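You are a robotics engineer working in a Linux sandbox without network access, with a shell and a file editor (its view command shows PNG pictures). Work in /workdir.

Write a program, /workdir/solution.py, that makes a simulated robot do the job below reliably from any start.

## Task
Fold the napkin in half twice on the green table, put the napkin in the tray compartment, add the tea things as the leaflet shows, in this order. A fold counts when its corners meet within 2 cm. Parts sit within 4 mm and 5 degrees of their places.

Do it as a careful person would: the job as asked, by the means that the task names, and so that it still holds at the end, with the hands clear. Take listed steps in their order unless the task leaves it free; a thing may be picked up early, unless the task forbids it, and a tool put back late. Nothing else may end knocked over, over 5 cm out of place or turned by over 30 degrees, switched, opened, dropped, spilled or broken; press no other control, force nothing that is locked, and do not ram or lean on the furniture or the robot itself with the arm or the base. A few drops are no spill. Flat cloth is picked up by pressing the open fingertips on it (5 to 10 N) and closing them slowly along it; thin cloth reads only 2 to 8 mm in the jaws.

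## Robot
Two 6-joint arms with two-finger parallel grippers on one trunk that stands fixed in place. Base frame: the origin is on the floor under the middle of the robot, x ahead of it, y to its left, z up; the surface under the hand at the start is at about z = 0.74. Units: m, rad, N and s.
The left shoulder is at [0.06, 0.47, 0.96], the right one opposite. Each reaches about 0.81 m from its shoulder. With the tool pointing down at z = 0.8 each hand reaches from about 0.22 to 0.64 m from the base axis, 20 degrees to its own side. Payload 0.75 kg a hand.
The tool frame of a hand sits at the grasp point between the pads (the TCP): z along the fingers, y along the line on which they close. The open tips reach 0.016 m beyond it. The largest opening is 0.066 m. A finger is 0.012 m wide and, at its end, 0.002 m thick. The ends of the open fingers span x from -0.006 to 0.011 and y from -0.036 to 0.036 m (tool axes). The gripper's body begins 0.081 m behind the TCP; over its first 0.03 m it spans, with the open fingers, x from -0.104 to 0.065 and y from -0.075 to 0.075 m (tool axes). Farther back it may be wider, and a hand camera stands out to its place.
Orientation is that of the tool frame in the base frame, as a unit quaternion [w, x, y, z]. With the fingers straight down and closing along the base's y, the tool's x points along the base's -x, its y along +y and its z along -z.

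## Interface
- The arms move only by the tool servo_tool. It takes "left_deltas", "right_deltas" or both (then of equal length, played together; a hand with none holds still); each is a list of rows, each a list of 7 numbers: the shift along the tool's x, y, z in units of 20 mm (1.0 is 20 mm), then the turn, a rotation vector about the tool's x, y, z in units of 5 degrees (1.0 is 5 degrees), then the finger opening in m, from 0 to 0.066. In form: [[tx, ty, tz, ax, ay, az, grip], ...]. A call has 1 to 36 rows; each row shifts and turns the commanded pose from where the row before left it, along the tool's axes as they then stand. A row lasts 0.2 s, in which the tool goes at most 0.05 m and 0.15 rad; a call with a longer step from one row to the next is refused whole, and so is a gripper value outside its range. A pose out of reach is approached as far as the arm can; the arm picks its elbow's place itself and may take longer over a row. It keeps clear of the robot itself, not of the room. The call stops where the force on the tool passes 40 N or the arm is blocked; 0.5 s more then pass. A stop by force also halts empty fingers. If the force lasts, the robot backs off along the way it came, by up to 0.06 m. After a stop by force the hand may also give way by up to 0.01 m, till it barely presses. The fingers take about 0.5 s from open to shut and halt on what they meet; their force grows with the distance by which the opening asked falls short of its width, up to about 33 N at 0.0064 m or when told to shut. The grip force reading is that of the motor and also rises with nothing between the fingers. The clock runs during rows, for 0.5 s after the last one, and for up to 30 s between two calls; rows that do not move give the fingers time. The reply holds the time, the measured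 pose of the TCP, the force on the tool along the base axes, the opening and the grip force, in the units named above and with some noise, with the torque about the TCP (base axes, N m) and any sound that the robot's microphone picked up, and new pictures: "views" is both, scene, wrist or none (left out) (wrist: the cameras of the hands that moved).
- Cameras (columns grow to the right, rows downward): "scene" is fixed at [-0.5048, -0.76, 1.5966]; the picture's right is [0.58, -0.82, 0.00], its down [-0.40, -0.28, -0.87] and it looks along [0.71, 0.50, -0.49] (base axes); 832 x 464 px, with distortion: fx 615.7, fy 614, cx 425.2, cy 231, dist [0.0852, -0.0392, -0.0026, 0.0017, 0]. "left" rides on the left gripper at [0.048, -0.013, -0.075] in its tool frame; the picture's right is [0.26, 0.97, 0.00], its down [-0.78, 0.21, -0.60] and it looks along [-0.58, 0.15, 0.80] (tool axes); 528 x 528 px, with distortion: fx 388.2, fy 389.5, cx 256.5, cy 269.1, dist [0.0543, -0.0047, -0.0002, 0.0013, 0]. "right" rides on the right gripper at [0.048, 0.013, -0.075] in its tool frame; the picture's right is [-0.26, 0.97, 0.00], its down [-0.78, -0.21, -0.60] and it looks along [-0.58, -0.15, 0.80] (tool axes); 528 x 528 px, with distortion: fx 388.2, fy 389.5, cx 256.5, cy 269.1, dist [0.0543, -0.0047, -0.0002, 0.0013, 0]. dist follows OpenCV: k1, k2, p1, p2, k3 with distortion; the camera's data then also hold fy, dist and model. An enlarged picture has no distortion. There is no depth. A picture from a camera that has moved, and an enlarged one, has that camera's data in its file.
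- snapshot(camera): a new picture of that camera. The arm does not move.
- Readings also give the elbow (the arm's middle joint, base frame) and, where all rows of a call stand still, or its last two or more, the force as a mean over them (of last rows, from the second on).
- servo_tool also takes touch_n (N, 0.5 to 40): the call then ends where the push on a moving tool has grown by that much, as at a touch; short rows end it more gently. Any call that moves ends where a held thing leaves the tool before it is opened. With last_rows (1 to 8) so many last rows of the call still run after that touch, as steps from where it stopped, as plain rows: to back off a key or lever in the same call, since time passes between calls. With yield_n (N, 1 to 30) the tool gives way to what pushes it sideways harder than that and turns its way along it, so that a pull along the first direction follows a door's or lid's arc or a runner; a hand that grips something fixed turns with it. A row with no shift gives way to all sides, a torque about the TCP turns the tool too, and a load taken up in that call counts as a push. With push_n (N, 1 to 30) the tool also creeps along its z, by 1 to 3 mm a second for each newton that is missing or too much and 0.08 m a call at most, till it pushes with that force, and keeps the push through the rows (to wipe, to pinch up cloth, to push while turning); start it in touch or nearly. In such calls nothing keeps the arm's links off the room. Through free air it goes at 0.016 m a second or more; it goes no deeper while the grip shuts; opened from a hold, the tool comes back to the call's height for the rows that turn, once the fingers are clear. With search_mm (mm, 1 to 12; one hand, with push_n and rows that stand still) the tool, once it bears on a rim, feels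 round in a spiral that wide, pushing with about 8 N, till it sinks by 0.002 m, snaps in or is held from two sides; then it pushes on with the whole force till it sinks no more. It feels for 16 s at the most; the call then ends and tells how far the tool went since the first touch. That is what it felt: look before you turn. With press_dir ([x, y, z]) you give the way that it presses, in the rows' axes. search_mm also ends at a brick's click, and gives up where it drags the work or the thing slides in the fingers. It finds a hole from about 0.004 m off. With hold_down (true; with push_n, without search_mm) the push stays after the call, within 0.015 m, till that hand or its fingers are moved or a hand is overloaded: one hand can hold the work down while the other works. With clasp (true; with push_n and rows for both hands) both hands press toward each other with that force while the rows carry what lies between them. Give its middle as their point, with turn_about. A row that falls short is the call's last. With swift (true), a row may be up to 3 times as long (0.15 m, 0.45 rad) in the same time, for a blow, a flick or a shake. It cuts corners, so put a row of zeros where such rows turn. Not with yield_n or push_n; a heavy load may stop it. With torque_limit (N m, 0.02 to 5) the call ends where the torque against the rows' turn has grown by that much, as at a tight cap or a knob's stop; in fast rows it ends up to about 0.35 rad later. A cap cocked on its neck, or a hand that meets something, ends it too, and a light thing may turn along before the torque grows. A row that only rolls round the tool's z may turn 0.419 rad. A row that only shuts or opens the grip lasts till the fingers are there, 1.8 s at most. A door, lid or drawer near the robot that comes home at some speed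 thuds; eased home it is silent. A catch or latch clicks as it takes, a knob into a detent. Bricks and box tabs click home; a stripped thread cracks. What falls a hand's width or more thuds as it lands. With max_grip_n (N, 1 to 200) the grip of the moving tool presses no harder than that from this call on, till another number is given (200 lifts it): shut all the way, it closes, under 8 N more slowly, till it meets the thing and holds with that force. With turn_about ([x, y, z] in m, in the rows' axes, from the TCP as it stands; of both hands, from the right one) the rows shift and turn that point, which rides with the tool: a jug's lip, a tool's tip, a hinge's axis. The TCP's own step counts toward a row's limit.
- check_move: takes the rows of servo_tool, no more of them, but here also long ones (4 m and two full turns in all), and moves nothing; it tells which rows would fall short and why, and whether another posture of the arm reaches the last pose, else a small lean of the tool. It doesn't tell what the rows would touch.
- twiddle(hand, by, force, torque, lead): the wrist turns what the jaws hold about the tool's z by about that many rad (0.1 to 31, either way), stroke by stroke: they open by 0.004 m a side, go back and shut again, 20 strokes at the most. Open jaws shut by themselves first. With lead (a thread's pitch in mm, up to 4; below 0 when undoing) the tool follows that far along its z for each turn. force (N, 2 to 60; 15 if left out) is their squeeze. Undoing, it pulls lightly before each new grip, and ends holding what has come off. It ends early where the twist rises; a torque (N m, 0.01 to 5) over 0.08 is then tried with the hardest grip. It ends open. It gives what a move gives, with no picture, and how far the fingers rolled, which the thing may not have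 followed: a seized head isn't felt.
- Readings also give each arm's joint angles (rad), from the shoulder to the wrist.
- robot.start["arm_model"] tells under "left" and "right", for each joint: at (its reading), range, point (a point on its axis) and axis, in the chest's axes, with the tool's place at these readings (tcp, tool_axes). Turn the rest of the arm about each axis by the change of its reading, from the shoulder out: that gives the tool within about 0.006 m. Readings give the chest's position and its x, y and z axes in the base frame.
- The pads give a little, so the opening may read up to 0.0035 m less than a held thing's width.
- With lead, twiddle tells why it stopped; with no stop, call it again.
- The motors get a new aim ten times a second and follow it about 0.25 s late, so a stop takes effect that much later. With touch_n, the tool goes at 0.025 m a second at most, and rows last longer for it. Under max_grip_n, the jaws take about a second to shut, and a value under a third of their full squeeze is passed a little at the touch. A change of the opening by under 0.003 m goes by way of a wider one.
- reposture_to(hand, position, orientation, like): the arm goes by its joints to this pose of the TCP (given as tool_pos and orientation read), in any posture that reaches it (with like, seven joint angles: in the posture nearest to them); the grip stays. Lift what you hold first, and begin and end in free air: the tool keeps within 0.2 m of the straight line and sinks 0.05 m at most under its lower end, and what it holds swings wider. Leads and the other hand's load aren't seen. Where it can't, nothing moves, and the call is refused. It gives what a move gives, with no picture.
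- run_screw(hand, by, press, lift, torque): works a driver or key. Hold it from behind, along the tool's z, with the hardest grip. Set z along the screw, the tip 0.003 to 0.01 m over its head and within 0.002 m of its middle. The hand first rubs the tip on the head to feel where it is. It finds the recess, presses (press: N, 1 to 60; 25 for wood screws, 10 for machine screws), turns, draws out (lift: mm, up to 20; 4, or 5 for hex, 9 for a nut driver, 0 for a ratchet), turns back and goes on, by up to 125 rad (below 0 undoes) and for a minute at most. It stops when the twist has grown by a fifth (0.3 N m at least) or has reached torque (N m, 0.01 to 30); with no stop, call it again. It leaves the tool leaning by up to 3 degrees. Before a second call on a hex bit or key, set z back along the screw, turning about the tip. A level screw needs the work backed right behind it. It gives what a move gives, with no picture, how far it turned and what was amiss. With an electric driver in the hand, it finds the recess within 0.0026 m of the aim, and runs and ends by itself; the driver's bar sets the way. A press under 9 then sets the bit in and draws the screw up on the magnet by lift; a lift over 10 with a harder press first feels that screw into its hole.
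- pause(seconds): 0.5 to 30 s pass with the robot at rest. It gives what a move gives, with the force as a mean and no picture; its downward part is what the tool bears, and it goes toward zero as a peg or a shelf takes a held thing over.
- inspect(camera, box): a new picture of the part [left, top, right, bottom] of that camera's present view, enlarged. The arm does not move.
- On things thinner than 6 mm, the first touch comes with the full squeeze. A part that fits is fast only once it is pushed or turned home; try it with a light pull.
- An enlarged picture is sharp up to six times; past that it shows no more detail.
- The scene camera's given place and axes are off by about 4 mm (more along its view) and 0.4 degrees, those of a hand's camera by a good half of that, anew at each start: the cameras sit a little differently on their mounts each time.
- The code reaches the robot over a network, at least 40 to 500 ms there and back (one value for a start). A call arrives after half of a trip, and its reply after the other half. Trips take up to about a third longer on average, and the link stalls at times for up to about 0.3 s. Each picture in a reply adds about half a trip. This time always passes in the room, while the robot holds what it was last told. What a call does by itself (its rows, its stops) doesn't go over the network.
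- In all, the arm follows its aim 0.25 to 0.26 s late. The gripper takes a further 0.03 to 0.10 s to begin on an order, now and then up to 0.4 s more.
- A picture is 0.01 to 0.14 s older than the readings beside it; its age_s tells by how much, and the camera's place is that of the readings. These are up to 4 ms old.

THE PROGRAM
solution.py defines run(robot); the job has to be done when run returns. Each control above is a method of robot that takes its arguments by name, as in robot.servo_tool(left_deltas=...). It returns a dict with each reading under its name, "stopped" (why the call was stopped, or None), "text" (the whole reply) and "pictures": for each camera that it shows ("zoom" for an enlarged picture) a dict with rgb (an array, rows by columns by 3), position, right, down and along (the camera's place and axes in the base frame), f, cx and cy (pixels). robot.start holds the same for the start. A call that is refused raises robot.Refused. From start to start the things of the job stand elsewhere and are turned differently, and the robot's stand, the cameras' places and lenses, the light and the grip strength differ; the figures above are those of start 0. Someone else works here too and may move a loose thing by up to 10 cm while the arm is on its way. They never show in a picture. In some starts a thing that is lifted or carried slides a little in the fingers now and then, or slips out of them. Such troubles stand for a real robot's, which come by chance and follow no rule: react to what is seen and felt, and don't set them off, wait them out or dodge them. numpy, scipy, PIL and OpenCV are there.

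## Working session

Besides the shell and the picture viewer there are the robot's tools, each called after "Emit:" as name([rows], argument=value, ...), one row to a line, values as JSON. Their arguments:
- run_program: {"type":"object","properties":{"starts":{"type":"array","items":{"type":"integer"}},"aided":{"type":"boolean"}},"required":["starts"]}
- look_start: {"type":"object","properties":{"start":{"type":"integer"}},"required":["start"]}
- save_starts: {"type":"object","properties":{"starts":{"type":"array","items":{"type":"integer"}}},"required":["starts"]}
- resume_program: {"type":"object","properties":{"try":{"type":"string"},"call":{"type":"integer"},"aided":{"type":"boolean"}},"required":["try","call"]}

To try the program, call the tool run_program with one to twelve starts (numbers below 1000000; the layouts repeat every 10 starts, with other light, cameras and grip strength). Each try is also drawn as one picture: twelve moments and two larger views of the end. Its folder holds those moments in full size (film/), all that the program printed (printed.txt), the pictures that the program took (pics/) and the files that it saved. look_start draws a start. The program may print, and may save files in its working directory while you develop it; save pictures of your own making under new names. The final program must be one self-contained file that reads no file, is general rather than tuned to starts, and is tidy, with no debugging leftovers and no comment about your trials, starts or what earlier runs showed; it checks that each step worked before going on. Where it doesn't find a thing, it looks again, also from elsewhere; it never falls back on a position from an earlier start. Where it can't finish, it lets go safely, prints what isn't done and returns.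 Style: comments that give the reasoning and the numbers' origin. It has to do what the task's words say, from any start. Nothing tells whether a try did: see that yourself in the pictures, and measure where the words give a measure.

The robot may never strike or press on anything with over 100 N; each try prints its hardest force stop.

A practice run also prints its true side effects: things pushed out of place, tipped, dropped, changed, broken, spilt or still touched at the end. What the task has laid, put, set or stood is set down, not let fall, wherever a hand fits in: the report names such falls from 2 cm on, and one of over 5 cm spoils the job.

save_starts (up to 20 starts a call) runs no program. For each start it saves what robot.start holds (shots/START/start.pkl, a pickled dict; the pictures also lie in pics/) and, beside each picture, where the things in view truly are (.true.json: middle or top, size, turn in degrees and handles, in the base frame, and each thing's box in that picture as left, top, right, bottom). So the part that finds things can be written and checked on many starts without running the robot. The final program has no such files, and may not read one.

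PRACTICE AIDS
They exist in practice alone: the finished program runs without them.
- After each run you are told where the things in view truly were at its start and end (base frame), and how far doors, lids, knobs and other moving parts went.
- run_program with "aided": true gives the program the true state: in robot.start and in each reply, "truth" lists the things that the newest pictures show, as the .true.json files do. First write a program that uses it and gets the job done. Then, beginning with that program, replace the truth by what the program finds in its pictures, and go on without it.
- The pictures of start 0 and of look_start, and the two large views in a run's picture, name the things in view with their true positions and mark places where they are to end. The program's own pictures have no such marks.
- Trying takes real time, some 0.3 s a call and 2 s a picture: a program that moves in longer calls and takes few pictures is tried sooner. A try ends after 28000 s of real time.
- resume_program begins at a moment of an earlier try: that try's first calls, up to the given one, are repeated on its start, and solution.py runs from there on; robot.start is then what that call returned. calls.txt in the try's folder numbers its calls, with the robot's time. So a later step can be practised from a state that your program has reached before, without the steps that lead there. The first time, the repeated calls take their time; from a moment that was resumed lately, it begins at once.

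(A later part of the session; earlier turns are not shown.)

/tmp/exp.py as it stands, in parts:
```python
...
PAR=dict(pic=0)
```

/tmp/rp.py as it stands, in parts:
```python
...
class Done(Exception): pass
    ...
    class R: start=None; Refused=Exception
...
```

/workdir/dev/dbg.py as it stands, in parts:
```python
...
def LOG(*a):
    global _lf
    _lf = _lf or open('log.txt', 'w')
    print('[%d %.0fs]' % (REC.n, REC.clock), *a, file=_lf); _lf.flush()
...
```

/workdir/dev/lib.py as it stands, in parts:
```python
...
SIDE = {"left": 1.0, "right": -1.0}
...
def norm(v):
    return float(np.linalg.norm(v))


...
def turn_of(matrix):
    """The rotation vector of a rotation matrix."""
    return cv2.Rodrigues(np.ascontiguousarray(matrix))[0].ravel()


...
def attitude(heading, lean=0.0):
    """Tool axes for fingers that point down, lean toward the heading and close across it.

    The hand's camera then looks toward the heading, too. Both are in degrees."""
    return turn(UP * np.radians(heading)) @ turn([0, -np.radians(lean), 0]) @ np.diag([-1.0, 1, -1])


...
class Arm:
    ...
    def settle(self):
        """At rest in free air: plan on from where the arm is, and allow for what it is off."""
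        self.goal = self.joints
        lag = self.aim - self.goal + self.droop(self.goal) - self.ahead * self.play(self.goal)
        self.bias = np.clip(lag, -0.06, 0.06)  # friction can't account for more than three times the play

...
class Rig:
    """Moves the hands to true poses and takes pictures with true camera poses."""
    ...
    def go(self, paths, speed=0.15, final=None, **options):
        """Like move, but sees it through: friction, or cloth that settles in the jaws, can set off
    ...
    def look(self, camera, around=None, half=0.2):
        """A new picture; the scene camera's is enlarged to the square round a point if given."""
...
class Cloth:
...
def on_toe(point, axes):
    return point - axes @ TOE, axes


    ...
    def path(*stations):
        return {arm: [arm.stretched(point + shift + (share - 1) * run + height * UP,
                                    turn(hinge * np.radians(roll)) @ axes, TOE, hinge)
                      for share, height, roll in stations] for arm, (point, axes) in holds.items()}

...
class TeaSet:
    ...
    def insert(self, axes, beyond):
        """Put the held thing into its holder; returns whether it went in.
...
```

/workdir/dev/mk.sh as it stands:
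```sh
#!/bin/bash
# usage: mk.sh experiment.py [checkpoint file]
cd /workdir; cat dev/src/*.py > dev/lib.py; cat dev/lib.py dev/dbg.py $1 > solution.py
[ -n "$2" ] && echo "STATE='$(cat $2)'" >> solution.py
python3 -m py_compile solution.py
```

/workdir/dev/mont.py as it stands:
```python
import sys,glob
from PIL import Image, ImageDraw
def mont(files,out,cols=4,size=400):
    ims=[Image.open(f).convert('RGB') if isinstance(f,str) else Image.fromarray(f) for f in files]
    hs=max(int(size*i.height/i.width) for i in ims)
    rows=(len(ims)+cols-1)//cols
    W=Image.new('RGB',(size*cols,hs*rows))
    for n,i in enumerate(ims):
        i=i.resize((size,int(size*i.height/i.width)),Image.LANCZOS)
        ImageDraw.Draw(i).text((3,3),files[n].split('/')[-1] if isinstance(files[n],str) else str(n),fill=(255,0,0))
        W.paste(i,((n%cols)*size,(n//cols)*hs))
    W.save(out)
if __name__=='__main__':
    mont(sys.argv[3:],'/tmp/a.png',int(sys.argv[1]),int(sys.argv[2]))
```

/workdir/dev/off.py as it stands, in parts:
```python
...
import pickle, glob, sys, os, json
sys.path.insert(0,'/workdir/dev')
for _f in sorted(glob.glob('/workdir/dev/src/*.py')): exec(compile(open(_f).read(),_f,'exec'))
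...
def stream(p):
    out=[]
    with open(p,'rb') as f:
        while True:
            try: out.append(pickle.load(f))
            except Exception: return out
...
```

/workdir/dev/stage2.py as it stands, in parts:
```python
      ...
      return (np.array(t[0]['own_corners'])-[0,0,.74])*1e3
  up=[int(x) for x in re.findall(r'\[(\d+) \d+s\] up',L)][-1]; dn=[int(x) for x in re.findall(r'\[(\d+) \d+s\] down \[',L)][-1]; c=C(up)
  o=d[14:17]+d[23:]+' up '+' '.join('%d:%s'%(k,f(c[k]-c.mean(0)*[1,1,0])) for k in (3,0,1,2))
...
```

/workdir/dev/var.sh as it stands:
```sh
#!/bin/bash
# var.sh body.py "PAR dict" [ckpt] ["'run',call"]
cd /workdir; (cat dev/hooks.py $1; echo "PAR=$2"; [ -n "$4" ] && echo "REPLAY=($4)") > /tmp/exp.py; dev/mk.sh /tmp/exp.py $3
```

View /tmp/a.png

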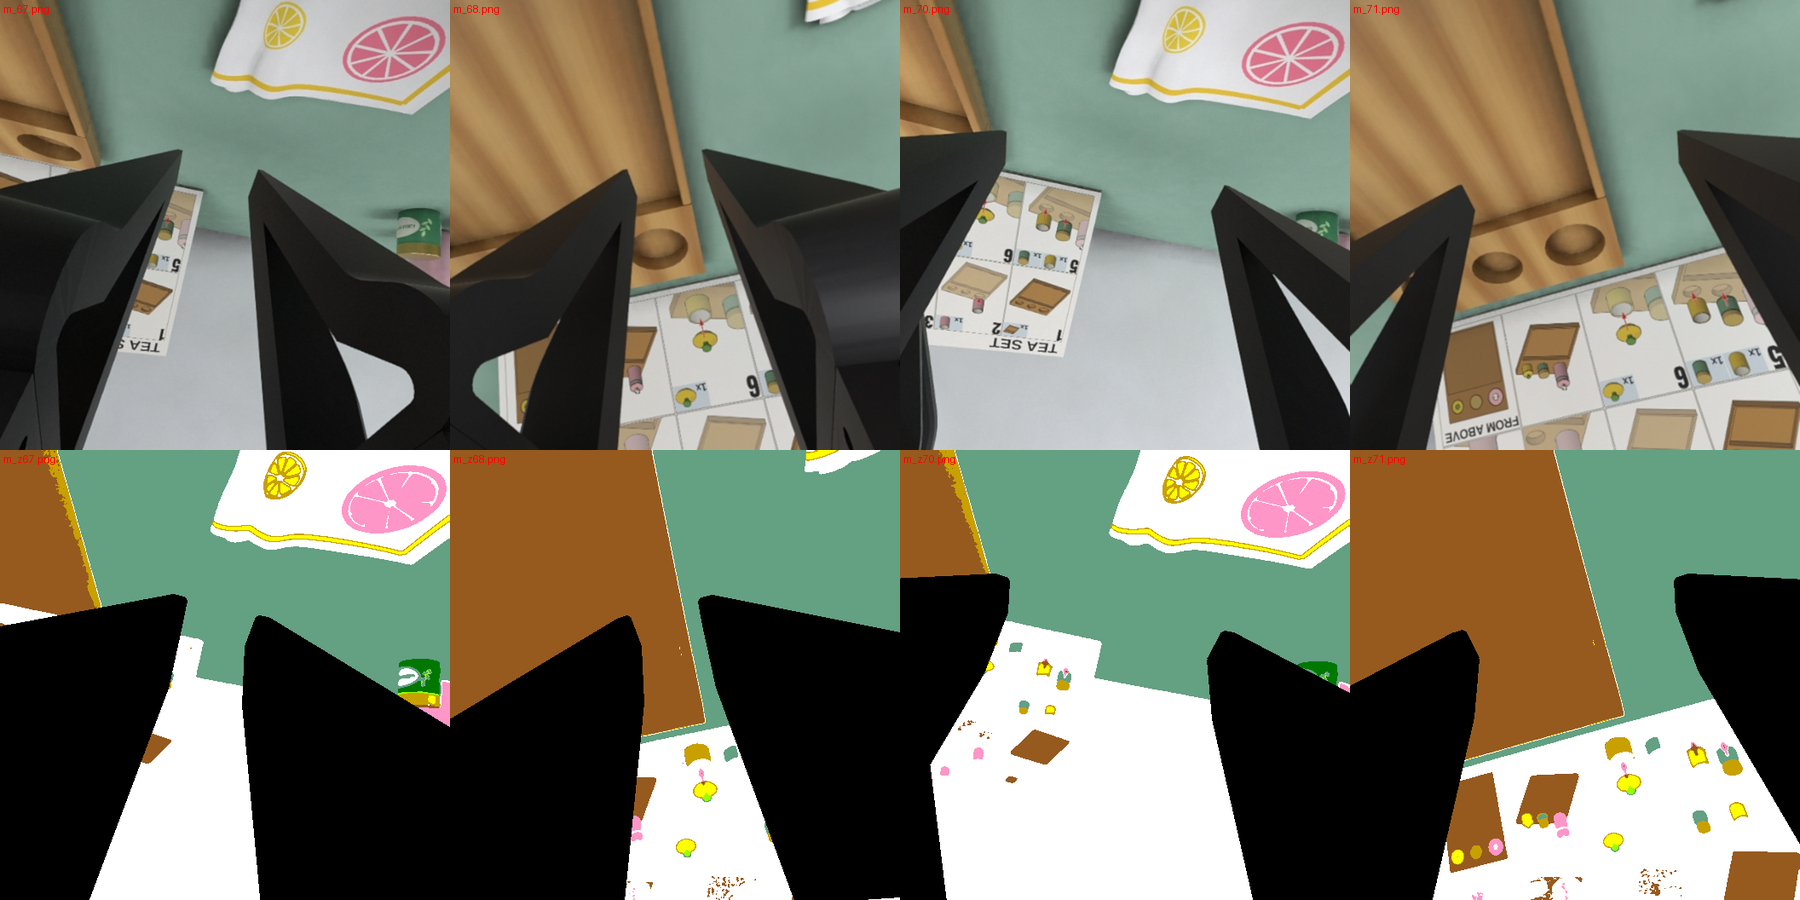

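```bash
cd /workdir/dev; cat > /tmp/t.py <<'E'
import sys,re; sys.path.insert(0,'/workdir/dev')
from off import *
C=stream('/workdir/runs/075_start108/calls.pkl')
for n in (65,66,69):
    name,kw,r=C[n]; print(n,name,{k:len(v) for k,v in kw.items() if 'deltas' in k},r['stopped']); print(re.sub(r'truth.*','',r['text'],flags=re.S)[:1300])
E
python3 /tmp/t.py
```

```text
65 servo_tool {'right_deltas': 5} None
clock: 119.2
left_tool_pos: [0.3438, -0.0816, 0.8451]
left_orientation: [0.355, -0.013, 0.933, 0.052]
left_force: [5.0, -19.4, -5.7]
left_torque: [-0.06, -0.08, -0.05]
left_grip_width: 0.0202
left_grip_force: 0.1
left_joint angles: [1.312, 1.119, 0.0, 0.599, -0.742, 1.396, 1.463]
left_elbow: [0.136, 0.1837, 1.037]
right_tool_pos: [0.4446, -0.1972, 0.9262]
right_orientation: [0.079, -0.024, 0.995, 0.051]
right_force: [12.8, 9.8, -0.9]
right_torque: [0.1, -0.27, 0.02]
right_grip_width: 0.0202
right_grip_force: 0.0
right_joint angles: [0.618, 0.325, 0.0, 1.595, -0.005, 1.033, 0.572]
right_elbow: [0.1839, -0.3819, 1.225]
right joints allow a turn about the tool's z of: [2.443, -3.491]
chest position: [0.0001, 0.0001, 0.9601]
chest axes: [[1.0, 0.0, 0.0], [0.0, 1.0, 0.0], [0.0, 0.0, 1.0]]
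66 servo_tool {'left_deltas': 23, 'right_deltas': 23} None
clock: 120.2
left_tool_pos: [0.3472, -0.0976, 0.8708]
left_orientation: [0.361, -0.02, 0.932, 0.033]
left_force: [-2.1, 10.9, 1.9]
left_torque: [-0.22, -0.17, -0.16]
left_grip_width: 0.023
left_grip_force: 0.1
left_joint angles: [1.314, 1.239, 0.0, 0.274, -0.733, 1.517, 1.354]
left_elbow: [0.1369, 0.177, 1.001]
left hand out of reach, approached as far as the arm can: row 1 (row 1: joint 2 at its end (1 is at the shoulder); short by 0.023 m and 0.0 rad)
right_tool_pos: [0.443, -0.2, 0.9263]
right_orientation: [0.076, -0.028, 0.996, 0.047]
right_force: [8.1, 6.6, -3.3]
right_torque: [0.08, -0.26, -0.01]
right_grip_width: 0.023
right_grip_force: 0.0
right_joint angles: [0.616, 0.323, 0.0, 1.599, -0.007, 1.042, 0.564]
right_elbow: [0.1839, -0.3822, 1.2259]
left joints allow a turn about the tool's z of: [4.363, -1.571]
right joints allow a turn about the tool's z of: [2.443, -3.491]
chest position: [0.0001, 0.0001, 0.9601]
chest axes: [[1.0, 0.0, 0.0], [0.0, 1.0, 0.0], [0.0, 0.0, 1.0]]
69 servo_tool {'left_deltas': 27, 'right_deltas': 27} None
clock: 122.5
left_tool_pos: [0.3474, -0.0976, 0.8681]
left_orientation: [0.362, -0.024, 0.931, 0.033]
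left_force: [-1.6, 10.2, 2.3]
left_torque: [-0.26, 0.01, -0.23]
left_grip_width: 0.0659
left_grip_force: 0.1
left_joint angles: [1.314, 1.243, 0.0, 0.278, -0.735, 1.513, 1.367]
left_elbow: [0.137, 0.177, 1.0002]
left hand out of reach, approached as far as the arm can: row 1 (row 1: joint 2 at its end (1 is at the shoulder); short by 0.022 m and 0.087 rad)
right_tool_pos: [0.4449, -0.2042, 0.9239]
right_orientation: [0.081, 0.014, 0.995, 0.051]
right_force: [13.1, 10.0, -0.2]
right_torque: [-0.05, 0.25, -0.01]
right_grip_width: 0.0661
right_grip_force: 0.0
right_joint angles: [0.611, 0.314, 0.0, 1.62, -0.016, 1.018, 0.644]
right_elbow: [0.1829, -0.3841, 1.227]
left joints allow a turn about the tool's z of: [4.363, -1.571]
right joints allow a turn about the tool's z of: [2.269, -3.665]
chest position: [0.0001, 0.0001, 0.9601]
chest axes: [[1.0, 0.0, 0.0], [0.0, 1.0, 0.0], [0.0, 0.0, 1.0]]
```

```bash
cd /workdir/dev; cat > /tmp/t.py <<'E'
import sys,re; sys.path.insert(0,'/workdir/dev')
from off import *
C=stream('/workdir/runs/075_start108/calls.pkl')
print(C[0][2]['arm_model']['left']['range'], C[0][2]['arm_model']['left']['point'][1])
for n in range(59,67):
    name,kw,r=C[n]; print(n,{k:len(v) for k,v in kw.items() if 'deltas' in k},r['clock'],r['left_tool_pos'],r['left_joint angles'],r['left_force'],r['stopped'],[l for l in r['text'].split('\n') if 'reach' in l or 'row' in l])
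print([k for k in C[66][2]])
print(np.array(C[64][1]['left_deltas']).round(2))
print(np.array(C[66][1]['left_deltas'])[:4].round(2))
E
python3 /tmp/t.py
cat > /tmp/t2.py <<'E'
import sys,re; sys.path.insert(0,'/workdir/dev')
from off import *
for d in sorted(glob.glob('/workdir/runs/06[0-9]_*')+glob.glob('/workdir/runs/07*')):
    if not os.path.exists(d+'/calls.pkl'): continue
    C=stream(d+'/calls.pkl'); t=0
    for n,(name,kw,r) in enumerate(C):
        L=[l for l in r.get('text','').split('\n') if 'reach' in l or ' row' in l]
        if L and not r['stopped']: print(d[14:],n,max([len(v) for k,v in kw.items() if 'deltas' in k]+[0]),round(r['clock']-t,1),L[0][:10],L[0][60:200])
        t=r.get('clock',t)
E
time python3 /tmp/t2.py | tail -40
```

```text
[[-3.05433, 3.05433], [-1.81514, 1.22173], [0.0, 0.0], [0.03491, 3.10669], [-3.05433, 3.05433], [-1.8326, 2.19911], [-3.05433, 3.05433]] [0.06, 0.47, 0.0]
59 {'right_deltas': 5, 'left_deltas': 5} 101.6 [0.3429, 0.0031, 0.7581] [1.269, 0.892, 0.0, 1.393, -0.969, 0.92, 1.962] [-0.9, 6.2, 4.3] None []
60 {'right_deltas': 20, 'left_deltas': 20} 106.3 [0.3317, 0.1505, 0.8931] [1.223, 0.426, 0.0, 1.798, -0.885, 1.255, 1.555] [4.2, -11.6, -5.6] None []
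61 {'right_deltas': 26, 'left_deltas': 26} 112.2 [0.3427, -0.0719, 0.7699] [1.309, 1.166, 0.0, 0.764, -0.785, 1.225, 1.649] [-1.0, 2.0, 5.3] None []
62 {'right_deltas': 4, 'left_deltas': 4} 114.5 [0.343, -0.0717, 0.7699] [1.309, 1.166, 0.0, 0.764, -0.787, 1.225, 1.649] [0.2, 2.6, 0.1] None []
63 {'right_deltas': 7, 'left_deltas': 7} 116.6 [0.3441, -0.0812, 0.843] [1.311, 1.122, 0.0, 0.6, -0.744, 1.395, 1.464] [0.7, -1.6, -6.4] None []
64 {'left_deltas': 17} 117.5 [0.344, -0.0813, 0.8435] [1.311, 1.121, 0.0, 0.599, -0.742, 1.395, 1.463] [1.3, -3.6, -6.2] None ['left hand out of reach, approached as far as the arm can: row 1 (row 1: the arm would meet the other arm; short by 0.017 m and 0.017 rad)']
65 {'right_deltas': 5} 119.2 [0.3438, -0.0816, 0.8451] [1.312, 1.119, 0.0, 0.599, -0.742, 1.396, 1.463] [5.0, -19.4, -5.7] None []
66 {'left_deltas': 23, 'right_deltas': 23} 120.2 [0.3472, -0.0976, 0.8708] [1.314, 1.239, 0.0, 0.274, -0.733, 1.517, 1.354] [-2.1, 10.9, 1.9] None ['left hand out of reach, approached as far as the arm can: row 1 (row 1: joint 2 at its end (1 is at the shoulder); short by 0.023 m and 0.0 rad)']
['stopped', 'text', 'clock', 'left_tool_pos', 'left_orientation', 'left_force', 'left_torque', 'left_grip_width', 'left_grip_force', 'left_joint angles', 'left_elbow', 'left hand out of reach, approached as far as the arm can', 'right_tool_pos', 'right_orientation', 'right_force', 'right_torque', 'right_grip_width', 'right_grip_force', 'right_joint angles', 'right_elbow', "left joints allow a turn about the tool's z of", "right joints allow a turn about the tool's z of", 'chest position', 'chest axes', 'truth', 'pictures']
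[[ 0.39  0.19 -0.73 -0.1   0.03  0.05  0.02]
 [-0.07  0.37  0.03  0.02 -0.01 -0.02  0.02]
 [-0.08  0.37  0.03  0.02 -0.01 -0.02  0.02]
 [-0.08  0.37  0.03  0.02 -0.01 -0.02  0.02]
 [-0.08  0.37  0.02  0.02 -0.01 -0.02  0.02]
 [-0.09  0.72  0.    0.02 -0.   -0.02  0.02]
 [-0.09  0.72  0.    0.02 -0.   -0.02  0.02]
 [-0.09  0.72 -0.    0.02 -0.   -0.02  0.02]
 [-0.1   0.72 -0.    0.02 -0.   -0.02  0.02]
 [-0.2   1.43 -0.02  0.05 -0.   -0.05  0.02]
 [-0.21  1.42 -0.03  0.05 -0.   -0.05  0.02]
 [-0.21  1.42 -0.04  0.05 -0.   -0.05  0.02]
 [-0.22  1.41 -0.05  0.05 -0.   -0.05  0.02]
 [-0.23  1.41 -0.06  0.04 -0.   -0.05  0.02]
 [-0.24  1.41 -0.07  0.04 -0.   -0.05  0.02]
 [-0.25  1.4  -0.08  0.04 -0.   -0.    0.02]
 [-0.25  1.4  -0.09  0.04 -0.   -0.05  0.02]]
[[ 0.   -1.75  0.25  0.01 -0.    0.09  0.02]
 [-0.01 -1.75  0.25  0.01 -0.    0.09  0.02]
 [-0.02 -1.75  0.26  0.01 -0.    0.09  0.03]
 [-0.04 -1.75  0.26  0.01 -0.    0.09  0.03]]
064_start68 120 8 1.5 right hand ow 2 (row 2: the arm can't take that pose from this posture; short by 0.005 m and 0.035 rad)
064_start68 122 18 1.6 right hand ow 1 (row 1: the arm can't take that pose from this posture; short by 0.017 m and 0.07 rad)
064_start68 124 14 1.5 right hand ow 1 (row 1: the arm can't take that pose from this posture; short by 0.016 m and 0.122 rad)
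064_start68 125 17 1.4 right hand ow 1 (row 1: joint 4, 6 at its end (1 is at the shoulder); short by 0.003 m and 0.052 rad)
064_start68 126 31 1.6 right hand ow 4 (row 4: joint 4 at its end (1 is at the shoulder); short by 0.001 m and 0.052 rad)
064_start68 127 32 1.9 right hand ow 6 (row 6: joint 4 at its end (1 is at the shoulder); short by 0.003 m and 0.07 rad)
064_start68 128 25 6.2 right hand ow 21 (row 21: joint 4 at its end (1 is at the shoulder); short by 0.01 m and 0.07 rad)
064_start68 133 2 0.9 right hand ow 1 (row 1: joint 4 at its end (1 is at the shoulder); short by 0.027 m and 0.07 rad)
064_start68 134 35 2.4 right hand ow 6 (row 6: joint 4 at its end (1 is at the shoulder); short by 0.013 m and 0.07 rad)
065_start69 55 2 0.7 left hand  w 1 (row 1: the arm would meet the other arm; short by 0.009 m and 0.017 rad)
071_start70 53 2 0.9 left hand  w 1 (row 1: the arm would meet the other arm; short by 0.004 m and 0.0 rad)
075_start108 64 17 0.9 left hand  w 1 (row 1: the arm would meet the other arm; short by 0.017 m and 0.017 rad)
075_start108 66 23 1.0 left hand  w 1 (row 1: joint 2 at its end (1 is at the shoulder); short by 0.023 m and 0.0 rad)
075_start108 69 27 2.3 left hand  w 1 (row 1: joint 2 at its end (1 is at the shoulder); short by 0.022 m and 0.087 rad)
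real	0m2.090s
user	0m1.195s
sys	0m0.734s
```

```bash
cd /workdir/dev; cat > e35b.py <<'E'
import glob,re
from scipy.spatial.transform import Rotation as _R
def rp(r,h): q=r[h+'_orientation']; return np.array(r[h+'_tool_pos']),_R.from_quat(q[1:]+q[:1]).as_matrix()
def rows(a,poses):
    out=[]
    for b in poses:
        out.append(np.r_[a[1].T@(b[0]-a[0])/.02,np.degrees(turn_of(a[1].T@b[1]))/5,0.02].tolist()); a=b
    return out
def main(robot):
    rig=Rig(robot)
    rig.go({rig.left:[(np.array([.26,.1,.95]),attitude(0,35))],rig.right:[(np.array([.46,-.1,.95]),attitude(0,5))]},grip=0.02,rest=1)
    def margin(L,R,d=np.array([1.,0,0])):
        ds=np.r_[-0.06,np.arange(-0.03,0.07,0.003)][:36]
        r=robot._r.check_move(left_deltas=rows(rig.left.command,[(L[0]+x*d,L[1]) for x in ds]),right_deltas=rows(rig.right.command,[R]*len(ds)))
        m=re.search(r'row (\d+)[^;\n]*meet',r['text'])
        if PAR.get('v'): LOG(r['text'][:400]); PAR['v']-=1
        return round(ds[int(m[1])-1]*1e3) if m else 99
    for base in (0,9):
      for dl in (25,29,33,37,41,45):
        LOG('lean',base,dl,[margin(on_toe(np.array([.34,dy,.76+dz]),attitude(0,base+dl)),on_toe(np.array([.434,0,.76]),attitude(0,base))) for dy,dz in ((0,0),(0,.01),(0,.02),(0,-.01),(0,-.02),(.02,0),(-.02,0),(.05,0),(-.05,0))])
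    for d in sorted(glob.glob('/workdir/runs/065_*')+glob.glob('/workdir/runs/071_*')+glob.glob('/workdir/runs/075_*')):
        out=[]
        with open(d+'/calls.pkl','rb') as f:
            for n in range(75):
                try: name,kw,r=_pk.load(f)
                except Exception: break
                if name=='servo_tool' and norm(rp(r,'left')[0]-rp(r,'right')[0])<.15: out.append(margin(rp(r,'left'),rp(r,'right')))
        LOG(d[14:],out)
E
cd ..; dev/var.sh dev/e35b.py "dict(pic=0,v=1)"
```

```text
(no output)
```

Emit:
run_program(starts=[0], aided=true)

```text
start 0: the program ran to its end; ended at 132 s after 466 calls; force stops 0; side effects: none; picture: runs/076_start0/film.png
truly, at the start (base frame, m): napkin middle [0.474, 0.04, 0.74], its own corners [[0.306, 0.191, 0.74], [0.323, -0.128, 0.74], [0.642, -0.111, 0.74], [0.625, 0.208, 0.74]], 100% lying open; green table top [0.614, 0.0, 0.74], turned -90.0 degrees; tray compartment top [0.418, -0.315, 0.746], turned -90.0 degrees; pink tea beaker middle [0.647, 0.395, 0.785], turned -105.0 degrees; steel tea strainer middle [0.472, 0.388, 0.773], turned -102.0 degrees; panda lid middle [0.336, 0.434, 0.759], turned -76.0 degrees; green tea caddy middle [0.578, 0.282, 0.771], turned -62.0 degrees; yellow sugar pot middle [0.427, 0.282, 0.766], turned -114.0 degrees; yellow sugar lid middle [0.343, 0.269, 0.755], turned -60.0 degrees; bamboo tea tray middle [0.466, -0.315, 0.752], turned -90.0 degrees
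truly, at the end (base frame, m): napkin middle [0.474, 0.04, 0.74], its own corners [[0.306, 0.191, 0.74], [0.323, -0.128, 0.74], [0.642, -0.111, 0.74], [0.625, 0.208, 0.74]], 100% lying open; green table top [0.614, 0.0, 0.74], turned -90.0 degrees; tray compartment top [0.418, -0.315, 0.746], turned -90.0 degrees; pink tea beaker middle [0.647, 0.395, 0.785], turned -105.0 degrees; steel tea strainer middle [0.472, 0.388, 0.773], turned -102.0 degrees; panda lid middle [0.336, 0.434, 0.759], turned -76.0 degrees; green tea caddy middle [0.578, 0.282, 0.771], turned -62.0 degrees; yellow sugar pot middle [0.427, 0.282, 0.766], turned -114.0 degrees; yellow sugar lid middle [0.343, 0.269, 0.755], turned -60.0 degrees; bamboo tea tray middle [0.466, -0.315, 0.752], turned -90.0 degrees; tea tray leaflet middle [0.797, -0.343, 0.873], turned -104.0 degrees
```

```bash
cd /workdir; cat runs/076_start0/log.txt | cut -c1-420
```

```text
[1 3s] left hand would fall short: row 18, 19, 20, 21, 22, 23, 24, 25, 26, 27, 28, 29, 30, 31, 32, 33, 34, 35 (row 18: the arm would meet the other arm; short by 0.003 m and 0.0 rad; another posture of the arm reaches the last pose)
right hand would fall short: row 1, 2, 3, 4, 5, 6, 7, 8, 9, 10, 11, 12, 13, 14, 15, 16, 17, 18, 19, 20, 21, 22, 23, 24, 25, 26, 27, 28, 29, 30, 31, 32, 33, 34, 35 (row 1: joi
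[1 3s] lean 0 25 [18, 18, 15, 24, 24, 18, 24, 36, 48]
[1 3s] lean 0 29 [30, 27, 27, 33, 36, 30, 36, 48, 60]
[1 3s] lean 0 33 [42, 39, 15, 45, -60, 99, 48, 60, 99]
[1 3s] lean 0 37 [-60, -60, -60, -60, -60, -60, -60, -60, -60]
[1 3s] lean 0 41 [-60, -60, -60, -60, -60, -60, -60, -60, -60]
[1 3s] lean 0 45 [-60, -60, -60, -60, -60, -60, -60, -60, -60]
[1 3s] lean 9 25 [-60, 18, -21, -60, -60, -60, -60, -60, -60]
[1 3s] lean 9 29 [-60, -60, -60, -60, -60, -60, -60, -60, -60]
[1 3s] lean 9 33 [-60, -60, -60, -60, -60, -60, -60, -60, -60]
[1 3s] lean 9 37 [-60, -60, -60, -60, -60, -60, -60, -60, -60]
[1 3s] lean 9 41 [-60, -60, -60, -60, -60, -60, -60, -60, -60]
[1 3s] lean 9 45 [-60, -60, -60, -60, -60, -60, -60, -60, -60]
[1 3s] 065_start61 [60, -60, -60, -60, -60, -60, -60, -60, -60, 60, -60, -60, 45]
[1 3s] 065_start62 [54, -60, -60, -60, -60, -60, -60, -60, -60, -60, -60, 57, -60, -60, 36]
[1 3s] 065_start63 [99, -60, -60, -60, -60, -60, -60, -60, -60, -60, -60, 99, -60, -60, 99]
[1 3s] 065_start64 [60, -60, -60, -60, -60, -60, -60, -60]
[1 3s] 065_start65 [99, -60, -60, -60, -60, -60, -60, -60, -60, -60, -60, 99, -60, -60, 66]
[1 3s] 065_start66 [-60, -60, -60, -60, -60, -60, -60, -60, -60, -60, -60, 57, -60, -60, 39]
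[1 3s] 065_start67 [60, -60, -60, -60, -60, -60, -60, -60, -60, -60, -60, 51, -60, -60, 45]
[1 3s] 065_start68 [-60, 39, 45, 45, 45, 45, 45, 45, 45, 45, 45, 99, 99, 99, 45]
[1 3s] 065_start69 [63, -60, -60, -60, -60, -60, -60, -60, -60, -60, -60, 57, -60, -60, 51]
[1 3s] 065_start70 []
[1 3s] 071_start104 [-30, -60, -60, -60, -60, -60, -60, -60, -60, 57, -60, -60, 48]
[1 3s] 071_start128 [-60, 42, 42, 42, 42, 42, 42, 39, -60, 39, 39, 99, 99, 99, 45]
[1 3s] 071_start136 [57, -60, -60, -60, -60, -60, -60, -60, -60, -60, -60, 99, -60, -60, 42]
[1 3s] 071_start160 [66, -60, -60, -60, -60, -60, -60, -60, -60, 63, -60, -60, 54]
[1 3s] 071_start168 [-60, 42, 39, 42, 39, 39, 42, 39, 42, 99, 99, 99, 99]
[1 3s] 071_start188 [-60, 42, 42, 45, 45, 45, 45, 45, 45, 99, 99, 99, 99]
[1 3s] 071_start194 [69, -60, -60, -60, -60, -60, -60, -60, -60, -60, -60, 57, -60, -60, 54]
[1 3s] 071_start70 [69, -60, -60, -60, -60, -60, -60, -60, -60, -60, -60, 69, -60, -60, 51]
[1 3s] 075_start108 [-60, 42, -60, -60, -60, -60, -60, -60, -60, -60, -60, 99, 99, 99, 99, 99]
[1 3s] 075_start118 [-60, 42, 45, -60, -60, -60, -60, -60, -60, -60, -60, 99, 99, 99, 42]
[1 3s] 075_start138 [-60, 39, 45, -60, -60, -60, -60, -60, 39, 39, 39, 63, 99, 99, 99]
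[1 3s] 075_start148 [57, 42, 42, 45, 48, 42, 42, 42, 42, 42, 42, 99, 99, 99, 99]
[1 3s] 075_start158 [-60, 42, 39, -60, -60, -60, 42, -60, 42, -60, -60, 99, 99, 99, 45]
[1 3s] 075_start168 [-60, 45, 42, 42, 42, -60, -60, -60, -60, 99, 99, 99, 99]
[1 3s] 075_start178 [-60, 39, 45, 42, -60, -60, -60, -60, -60, -60, -60, 63, 99, 99, 45]
[1 3s] 075_start208 [-60, 42, 45, 45, 42, 45, 45, 45, 45, 45, 45, 99, 99, 99, 45]
[1 3s] real time 463.5913212299347 cpu 3.635837498
```

```bash
cd /workdir; cat > solution.py <<'E'
import numpy as np,re
from scipy.spatial.transform import Rotation as _R
def run(robot):
    r=robot.start
    for h in ('left','right'): 
        q=r[h+'_orientation']; print(h,r[h+'_tool_pos'],_R.from_quat(q[1:]+q[:1]).as_matrix()[:,2].round(2),r[h+'_joint angles'],r[h+'_grip_width'])
    for h in ('left','right'):
        q=r[h+'_orientation']; R=_R.from_quat(q[1:]+q[:1]).as_matrix()
        for d in np.r_[np.eye(3),-np.eye(3)]:
            t=robot.check_move(**{h+'_deltas':[[*(R.T@d*.1),0,0,0,r[h+'_grip_width']*.99]]*25})['text']
            m=re.search(r'\(row (\d+): ([^;]*)',t); print(h[0],d.astype(int),m and (int(m[1])*2,m[2][-16:]),end='; ')
        print()
E
```

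```text
(no output)
```

Emit:
resume_program(try="075_start108", call=63)

```text
start 108: the program ran to its end; ended at 118 s after 12 calls; force stops 0; side effects: none; picture: runs/077_start108/film.png
truly, at the start (base frame, m): napkin middle [0.524, 0.04, 0.74], its own corners [[0.356, 0.191, 0.74], [0.373, -0.128, 0.74], [0.692, -0.111, 0.74], [0.675, 0.208, 0.74]], 100% lying open; green table top [0.664, 0.0, 0.74], turned -90.0 degrees; tray compartment top [0.468, -0.315, 0.746], turned -90.0 degrees; pink tea beaker middle [0.713, 0.335, 0.785], turned -111.0 degrees; steel tea strainer middle [0.618, 0.33, 0.773], turned -75.0 degrees; panda lid middle [0.39, 0.447, 0.759], turned -68.0 degrees; green tea caddy middle [0.643, 0.245, 0.771], turned -85.0 degrees; yellow sugar pot middle [0.53, 0.33, 0.766], turned -115.0 degrees; yellow sugar lid middle [0.438, 0.332, 0.755], turned -86.0 degrees
truly, at the end (base frame, m): napkin middle [0.387, -0.028, 0.744], its own corners [[0.454, 0.059, 0.742], [0.455, 0.05, 0.741], [0.452, 0.05, 0.74], [0.453, 0.052, 0.743]], 22% lying open; green table top [0.664, 0.0, 0.74], turned -90.0 degrees; tray compartment top [0.468, -0.315, 0.746], turned -90.0 degrees; pink tea beaker middle [0.713, 0.335, 0.785], turned -111.0 degrees; steel tea strainer middle [0.618, 0.33, 0.773], turned -75.0 degrees; panda lid middle [0.39, 0.447, 0.759], turned -68.0 degrees; green tea caddy middle [0.643, 0.245, 0.771], turned -85.0 degrees; yellow sugar pot middle [0.53, 0.33, 0.766], turned -115.0 degrees; yellow sugar lid middle [0.438, 0.332, 0.755], turned -86.0 degrees; bamboo tea tray middle [0.516, -0.315, 0.752], turned -90.0 degrees; tea tray leaflet middle [0.825, -0.258, 0.873], turned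 -90.0 degrees
left [0.344, -0.0813, 0.8428] [ 0.66  0.11 -0.74] [1.311, 1.122, 0.0, 0.6, -0.744, 1.395, 1.464] 0.0202
right [0.4425, -0.0783, 0.8455] [ 0.15  0.11 -0.98] [0.808, 0.674, 0.0, 1.292, -0.037, 0.991, 0.782] 0.0202
l [1 0 0] None; l [0 1 0] None; l [0 0 1] None; l [-1  0  0] None; l [ 0 -1  0] None; l [ 0  0 -1] None; 
r [1 0 0] None; r [0 1 0] None; r [0 0 1] None; r [-1  0  0] None; r [ 0 -1  0] None; r [ 0  0 -1] None;
```

Emit:
resume_program(try="065_start69", call=54)

```text
start 69: the program ran to its end; ended at 87 s after 12 calls; force stops 0; side effects: none; picture: runs/078_start69/film.png
truly, at the start (base frame, m): napkin middle [0.474, 0.04, 0.74], its own corners [[0.306, 0.191, 0.74], [0.323, -0.128, 0.74], [0.642, -0.111, 0.74], [0.625, 0.208, 0.74]], 100% lying open; green table top [0.614, 0.0, 0.74], turned -90.0 degrees; tray compartment top [0.418, -0.315, 0.746], turned -90.0 degrees; pink tea beaker middle [0.563, 0.424, 0.785], turned -96.0 degrees; steel tea strainer middle [0.457, 0.449, 0.773], turned -102.0 degrees; panda lid middle [0.45, 0.297, 0.759], turned -70.0 degrees; green tea caddy middle [0.674, 0.174, 0.771], turned -107.0 degrees; yellow sugar pot middle [0.568, 0.339, 0.766], turned -99.0 degrees; yellow sugar lid middle [0.317, 0.316, 0.755], turned -110.0 degrees; bamboo tea tray middle [0.466, -0.315, 0.752], turned -90.0 degrees
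truly, at the end (base frame, m): napkin middle [0.379, 0.002, 0.741], its own corners [[0.447, 0.167, 0.74], [0.466, -0.153, 0.74], [0.453, -0.159, 0.741], [0.446, 0.162, 0.741]], 48% lying open; green table top [0.614, 0.0, 0.74], turned -90.0 degrees; tray compartment top [0.418, -0.315, 0.746], turned -90.0 degrees; pink tea beaker middle [0.563, 0.424, 0.785], turned -96.0 degrees; steel tea strainer middle [0.457, 0.449, 0.773], turned -102.0 degrees; panda lid middle [0.45, 0.297, 0.759], turned -70.0 degrees; green tea caddy middle [0.674, 0.174, 0.771], turned -107.0 degrees; yellow sugar pot middle [0.568, 0.339, 0.766], turned -99.0 degrees; yellow sugar lid middle [0.317, 0.316, 0.755], turned -110.0 degrees; bamboo tea tray middle [0.466, -0.315, 0.752], turned -90.0 degrees
left [0.3296, -0.0019, 0.7633] [ 0.63  0.03 -0.77] [1.279, 0.866, 0.0, 1.396, -0.892, 0.909, 1.915] 0.0655
right [0.4321, 0.0058, 0.7646] [ 0.11 -0.02 -0.99] [0.941, 1.168, 0.0, 0.604, -0.103, 1.319, 0.885] 0.0658
l [1 0 0] None; l [0 1 0] None; l [0 0 1] None; l [-1  0  0] None; l [ 0 -1  0] None; l [ 0  0 -1] None; 
r [1 0 0] (18, 'at the shoulder)'); r [0 1 0] None; r [0 0 1] None; r [-1  0  0] None; r [ 0 -1  0] None; r [ 0  0 -1] None;
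```

```bash
cd /workdir; cat > solution.py <<'E'
import numpy as np,re
from scipy.spatial.transform import Rotation as _R
def run(robot):
    r=robot.start
    for h in ('left','right'):
        q=r[h+'_orientation']; R=_R.from_quat(q[1:]+q[:1]).as_matrix()
        for d in np.r_[np.eye(3),-np.eye(3)]:
            t=robot.check_move(**{h+'_deltas':[[*(R.T@d*.4),0,0,0,r[h+'_grip_width']*.99]]*8})['text']
            m=re.search(r'\(row (\d+): ([^;]*); short by ([\d.]+)',t); print(h[0],d.astype(int),m and (int(m[1])*8-float(m[3])*1e3,m[2][-12:]),end='; ')
        print()
    h='left'; q=r[h+'_orientation']; R=_R.from_quat(q[1:]+q[:1]).as_matrix()
    for lean,dx in ((-6,0),(-3,0),(0,0),(3,0),(6,0),(0,-.5),(0,.5)):
        print('lean',lean,dx,end=': ')
        for d in np.array([[1,0,0],[-1,0,0],[0,0,1],[0,0,-1]]):
            t=robot.check_move(**{h+'_deltas':[[*(R.T@[dx,0,0]),0,-lean/5,0,.02]]+[[*(R.T@d*.4),0,0,0,.02]]*8})['text']
            m=re.search(r'\(row (\d+): ([^;]*); short by ([\d.]+)',t); print(d,m and (int(m[1])*8-8-float(m[3])*1e3,m[2][-12:]),end='; ')
        print()
E
```

```text
(no output)
```

Emit:
resume_program(try="075_start108", call=63)

```text
start 108: the program ran to its end; ended at 122 s after 40 calls; force stops 0; side effects: none; picture: runs/079_start108/film.png
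truly, at the start (base frame, m): napkin middle [0.524, 0.04, 0.74], its own corners [[0.356, 0.191, 0.74], [0.373, -0.128, 0.74], [0.692, -0.111, 0.74], [0.675, 0.208, 0.74]], 100% lying open; green table top [0.664, 0.0, 0.74], turned -90.0 degrees; tray compartment top [0.468, -0.315, 0.746], turned -90.0 degrees; pink tea beaker middle [0.713, 0.335, 0.785], turned -111.0 degrees; steel tea strainer middle [0.618, 0.33, 0.773], turned -75.0 degrees; panda lid middle [0.39, 0.447, 0.759], turned -68.0 degrees; green tea caddy middle [0.643, 0.245, 0.771], turned -85.0 degrees; yellow sugar pot middle [0.53, 0.33, 0.766], turned -115.0 degrees; yellow sugar lid middle [0.438, 0.332, 0.755], turned -86.0 degrees
truly, at the end (base frame, m): napkin middle [0.387, -0.028, 0.744], its own corners [[0.454, 0.059, 0.742], [0.455, 0.05, 0.741], [0.452, 0.05, 0.74], [0.453, 0.052, 0.743]], 22% lying open; green table top [0.664, 0.0, 0.74], turned -90.0 degrees; tray compartment top [0.468, -0.315, 0.746], turned -90.0 degrees; pink tea beaker middle [0.713, 0.335, 0.785], turned -111.0 degrees; steel tea strainer middle [0.618, 0.33, 0.773], turned -75.0 degrees; panda lid middle [0.39, 0.447, 0.759], turned -68.0 degrees; green tea caddy middle [0.643, 0.245, 0.771], turned -85.0 degrees; yellow sugar pot middle [0.53, 0.33, 0.766], turned -115.0 degrees; yellow sugar lid middle [0.438, 0.332, 0.755], turned -86.0 degrees; bamboo tea tray middle [0.516, -0.315, 0.752], turned -90.0 degrees; tea tray leaflet middle [0.825, -0.258, 0.873], turned -90.0 degrees
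l [1 0 0] (0.0, 'he other arm'); l [0 1 0] None; l [0 0 1] (0.0, 'he other arm'); l [-1  0  0] None; l [ 0 -1  0] (0.0, 'he other arm'); l [ 0  0 -1] None; 
r [1 0 0] None; r [0 1 0] (0.0, 'he other arm'); r [0 0 1] None; r [-1  0  0] (1.0, 'he other arm'); r [ 0 -1  0] None; r [ 0  0 -1] (0.0, 'he other arm'); 
lean -6 0: [1 0 0] (0.0, 'he other arm'); [-1  0  0] (0.0, 'he other arm'); [0 0 1] (0.0, 'he other arm'); [ 0  0 -1] (0.0, 'he other arm'); 
lean -3 0: [1 0 0] (0.0, 'he other arm'); [-1  0  0] (0.0, 'he other arm'); [0 0 1] (0.0, 'he other arm'); [ 0  0 -1] (0.0, 'he other arm'); 
lean 0 0: [1 0 0] (0.0, 'he other arm'); [-1  0  0] None; [0 0 1] (0.0, 'he other arm'); [ 0  0 -1] None; 
lean 3 0: [1 0 0] (5.0, 'he other arm'); [-1  0  0] None; [0 0 1] (1.0, 'he other arm'); [ 0  0 -1] None; 
lean 6 0: [1 0 0] (10.0, 'he other arm'); [-1  0  0] None; [0 0 1] (25.0, 'he other arm'); [ 0  0 -1] None; 
lean 0 -0.5: [1 0 0] (9.0, 'he other arm'); [-1  0  0] None; [0 0 1] (2.0, 'he other arm'); [ 0  0 -1] None; 
lean 0 0.5: [1 0 0] (-10.0, 'he other arm'); [-1  0  0] (-10.0, 'he other arm'); [0 0 1] (-10.0, 'he other arm'); [ 0  0 -1] (-10.0, 'he other arm');
```

Emit:
resume_program(try="065_start69", call=54)

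```text
start 69: the program ran to its end; ended at 89 s after 40 calls; force stops 0; side effects: none; picture: runs/080_start69/film.png
truly, at the start (base frame, m): napkin middle [0.474, 0.04, 0.74], its own corners [[0.306, 0.191, 0.74], [0.323, -0.128, 0.74], [0.642, -0.111, 0.74], [0.625, 0.208, 0.74]], 100% lying open; green table top [0.614, 0.0, 0.74], turned -90.0 degrees; tray compartment top [0.418, -0.315, 0.746], turned -90.0 degrees; pink tea beaker middle [0.563, 0.424, 0.785], turned -96.0 degrees; steel tea strainer middle [0.457, 0.449, 0.773], turned -102.0 degrees; panda lid middle [0.45, 0.297, 0.759], turned -70.0 degrees; green tea caddy middle [0.674, 0.174, 0.771], turned -107.0 degrees; yellow sugar pot middle [0.568, 0.339, 0.766], turned -99.0 degrees; yellow sugar lid middle [0.317, 0.316, 0.755], turned -110.0 degrees; bamboo tea tray middle [0.466, -0.315, 0.752], turned -90.0 degrees
truly, at the end (base frame, m): napkin middle [0.379, 0.002, 0.741], its own corners [[0.447, 0.167, 0.74], [0.466, -0.153, 0.74], [0.453, -0.159, 0.741], [0.446, 0.162, 0.741]], 48% lying open; green table top [0.614, 0.0, 0.74], turned -90.0 degrees; tray compartment top [0.418, -0.315, 0.746], turned -90.0 degrees; pink tea beaker middle [0.563, 0.424, 0.785], turned -96.0 degrees; steel tea strainer middle [0.457, 0.449, 0.773], turned -102.0 degrees; panda lid middle [0.45, 0.297, 0.759], turned -70.0 degrees; green tea caddy middle [0.674, 0.174, 0.771], turned -107.0 degrees; yellow sugar pot middle [0.568, 0.339, 0.766], turned -99.0 degrees; bamboo tea tray middle [0.466, -0.315, 0.752], turned -90.0 degrees
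l [1 0 0] (1.0, 'he other arm'); l [0 1 0] None; l [0 0 1] (0.0, 'he other arm'); l [-1  0  0] (51.0, "robot's body"); l [ 0 -1  0] (3.0, 'he other arm'); l [ 0  0 -1] None; 
r [1 0 0] (15.0, 'he shoulder)'); r [0 1 0] (0.0, 'he other arm'); r [0 0 1] None; r [-1  0  0] (36.0, 'he other arm'); r [ 0 -1  0] None; r [ 0  0 -1] (0.0, 'he other arm'); 
lean -6 0: [1 0 0] (23.0, 'he other arm'); [-1  0  0] (56.0, "robot's body"); [0 0 1] (1.0, 'he other arm'); [ 0  0 -1] None; 
lean -3 0: [1 0 0] (24.0, 'he other arm'); [-1  0  0] (52.0, "robot's body"); [0 0 1] (0.0, 'he other arm'); [ 0  0 -1] None; 
lean 0 0: [1 0 0] (1.0, 'he other arm'); [-1  0  0] (51.0, "robot's body"); [0 0 1] (0.0, 'he other arm'); [ 0  0 -1] None; 
lean 3 0: [1 0 0] (5.0, 'he other arm'); [-1  0  0] (50.0, "robot's body"); [0 0 1] (8.0, 'he other arm'); [ 0  0 -1] None; 
lean 6 0: [1 0 0] (12.0, 'he other arm'); [-1  0  0] (50.0, "robot's body"); [0 0 1] None; [ 0  0 -1] None; 
lean 0 -0.5: [1 0 0] (9.0, 'he other arm'); [-1  0  0] (41.0, "robot's body"); [0 0 1] (12.0, 'he other arm'); [ 0  0 -1] None; 
lean 0 0.5: [1 0 0] (-10.0, 'he other arm'); [-1  0  0] (-10.0, 'he other arm'); [0 0 1] (-10.0, 'he other arm'); [ 0  0 -1] (-10.0, 'he other arm');
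```

```bash
cd /workdir/dev; cat > /tmp/t.py <<'E'
import sys,re; sys.path.insert(0,'/workdir/dev')
from off import *
for d in sorted(glob.glob('/workdir/runs/06[45]_*')+glob.glob('/workdir/runs/07[15]*')):
    L=open(d+'/log.txt').read(); ups=[int(x) for x in re.findall(r'\[(\d+) \d+s\] up',L)]
    if len(ups)<2: continue
    S={(s[0],s[1]):s for s in stream(d+'/settle.pkl')}; n=ups[1]
    sp=re.findall(r'ST look.*=(\d+)',L)
    print(d[14:].replace('start',''),' | '.join(' '.join(','.join('%d'%x for x in (S[n+k,h][-1]*1e3).round()) for h in SIDE if (n+k,h) in S) for k in (0,1,3)),sp[:1])
E
python3 /tmp/t.py
```

```text
064_50 2,1,-1 -1,3,8 | -1,1,1 -3,-3,0 | -2,-3,-1 -1,1,-3 ['10']
064_51 1,-1,-2 -3,0,2 | 1,3,0 1,2,-3 | -3,-1,-1 1,-2,0 ['7']
064_52 1,0,-3 1,-1,1 | 0,0,6 -1,-2,-2 | 1,1,-7 -1,0,0 ['9']
064_53 -1,0,-4 0,-4,2 | -1,2,3 1,2,0 | -1,-1,-3 0,1,-3 ['11']
064_54 1,0,-2 0,1,2 | -1,1,2 -3,-2,-2 | -1,-1,1 0,-2,0 ['13']
064_55 2,-2,0 0,1,2 | -2,0,3 -5,-5,-1 | 1,1,-4 0,-1,-1 ['15']
064_56 1,-1,-2 0,1,2 | -3,0,3 -3,-3,-2 | 0,1,-3 0,-1,-2 ['17']
064_57 1,1,-3 -3,2,4 | 0,0,1 -3,-3,-3 | 0,-1,-1 2,-2,0 ['15']
064_58 -1,1,-2 -1,0,4 | -1,1,2 0,0,0 | -1,-1,-2 -2,0,-3 ['12']
064_59 0,2,-3 -1,-1,3 | -2,1,3 -1,2,-3 | 1,0,-4 1,0,0 ['18']
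064_60 2,1,0 0,0,8 | 0,1,0 -2,0,-1 | -2,-2,-1 0,0,-2 ['9']
064_68 0,1,-4 0,1,9 | 0,1,5 1,1,-1 | -2,-1,-3 0,-1,-2 ['12']
065_61 1,0,-1 0,0,1 | -1,-2,4 -2,-2,0 | -2,0,-5 -1,0,-2 ['14']
065_62 1,1,-4 0,2,7 | -1,-1,5 -3,-3,-1 | 0,0,-5 -1,0,-2 ['9']
065_63 -1,0,0 -1,3,10 | 2,-1,3 -1,-4,-2 | -2,0,2 0,-2,-1 ['9']
065_64 1,-1,-4 -1,0,4 | 2,-2,7 -1,-1,-2 | -2,1,-4 0,-1,-1 ['14']
065_65 0,0,-1 -3,1,3 | -1,1,2 -1,-1,-1 | -1,-1,3 2,-2,0 ['9']
065_66 1,-1,0 -1,2,4 | -2,1,1 -3,-3,-2 | 0,0,-1 -1,0,-1 ['13']
065_67 0,1,-3 -2,-1,0 | -1,0,4 -3,-3,-2 | 0,-2,2 2,0,1 ['11']
065_68 0,1,-3 0,0,6 | 0,0,3 0,-1,1 | -1,0,-3 -1,-1,-3 ['18']
065_69 0,4,-5 0,1,4 | -3,1,3 -2,-1,-2 | -1,0,-4 2,0,0 ['8']
071_104 0,1,-1 1,-4,1 | 0,-1,2 -1,2,-1 | 1,-1,1 -1,-1,-1 ['41']
071_128 0,2,-4 0,0,4 | 0,1,1 -2,-1,-2 | 0,0,-1 0,-2,-2 ['13']
071_136 1,-2,-2 0,0,3 | 0,1,1 -1,-2,-2 | -3,1,-3 -1,-2,0 ['12']
071_160 0,1,-1 -1,-1,2 | -1,1,1 -1,1,-2 | -1,-1,0 0,-1,1 ['10']
071_168 0,2,-4 -1,0,2 | -1,3,1 0,1,0 | -4,-3,-2 -1,-1,-2 []
071_188 0,0,-6 1,-1,1 | 1,-1,6 -3,-3,-1 | -2,-1,-4 -1,-2,-1 ['9']
071_194 0,0,-1 1,1,0 | -2,1,2 -5,-5,0 | 0,0,-2 0,-1,-2 ['11']
071_70 0,-1,-3 -1,0,0 | -1,1,1 -1,-2,-2 | -1,0,-1 -1,0,-1 ['8']
075_108 1,-1,-4 0,-2,-2 | -1,0,4 0,0,0 | 0,-1,-5 -1,-1,-3 []
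075_118 0,0,-4 1,0,4 | -1,-1,-1 0,0,0 | 1,-1,1 -2,-2,-2 ['22']
075_138 0,0,-2 -2,3,4 | 2,-1,4 -2,-4,0 | -4,-2,-4 -1,0,-2 ['27']
075_148 1,-1,-3 1,-2,2 | -1,0,5 -1,2,-1 | -1,-2,-3 0,-2,1 ['9']
075_158 1,0,-3 -2,0,5 | 1,1,4 0,0,-1 | -1,-2,-4 -2,-1,-2 ['9']
075_168 1,0,-3 0,0,2 | 0,1,3 -1,-1,-1 | -1,-1,-4 -1,-2,-1 ['18']
075_178 1,-1,-1 0,0,3 | -3,-1,7 0,0,-1 | 0,2,-9 -1,-1,-3 ['12']
075_208 0,1,-4 1,-1,1 | -1,0,4 -2,-2,0 | -1,-2,-3 -1,0,-1 ['16']
```

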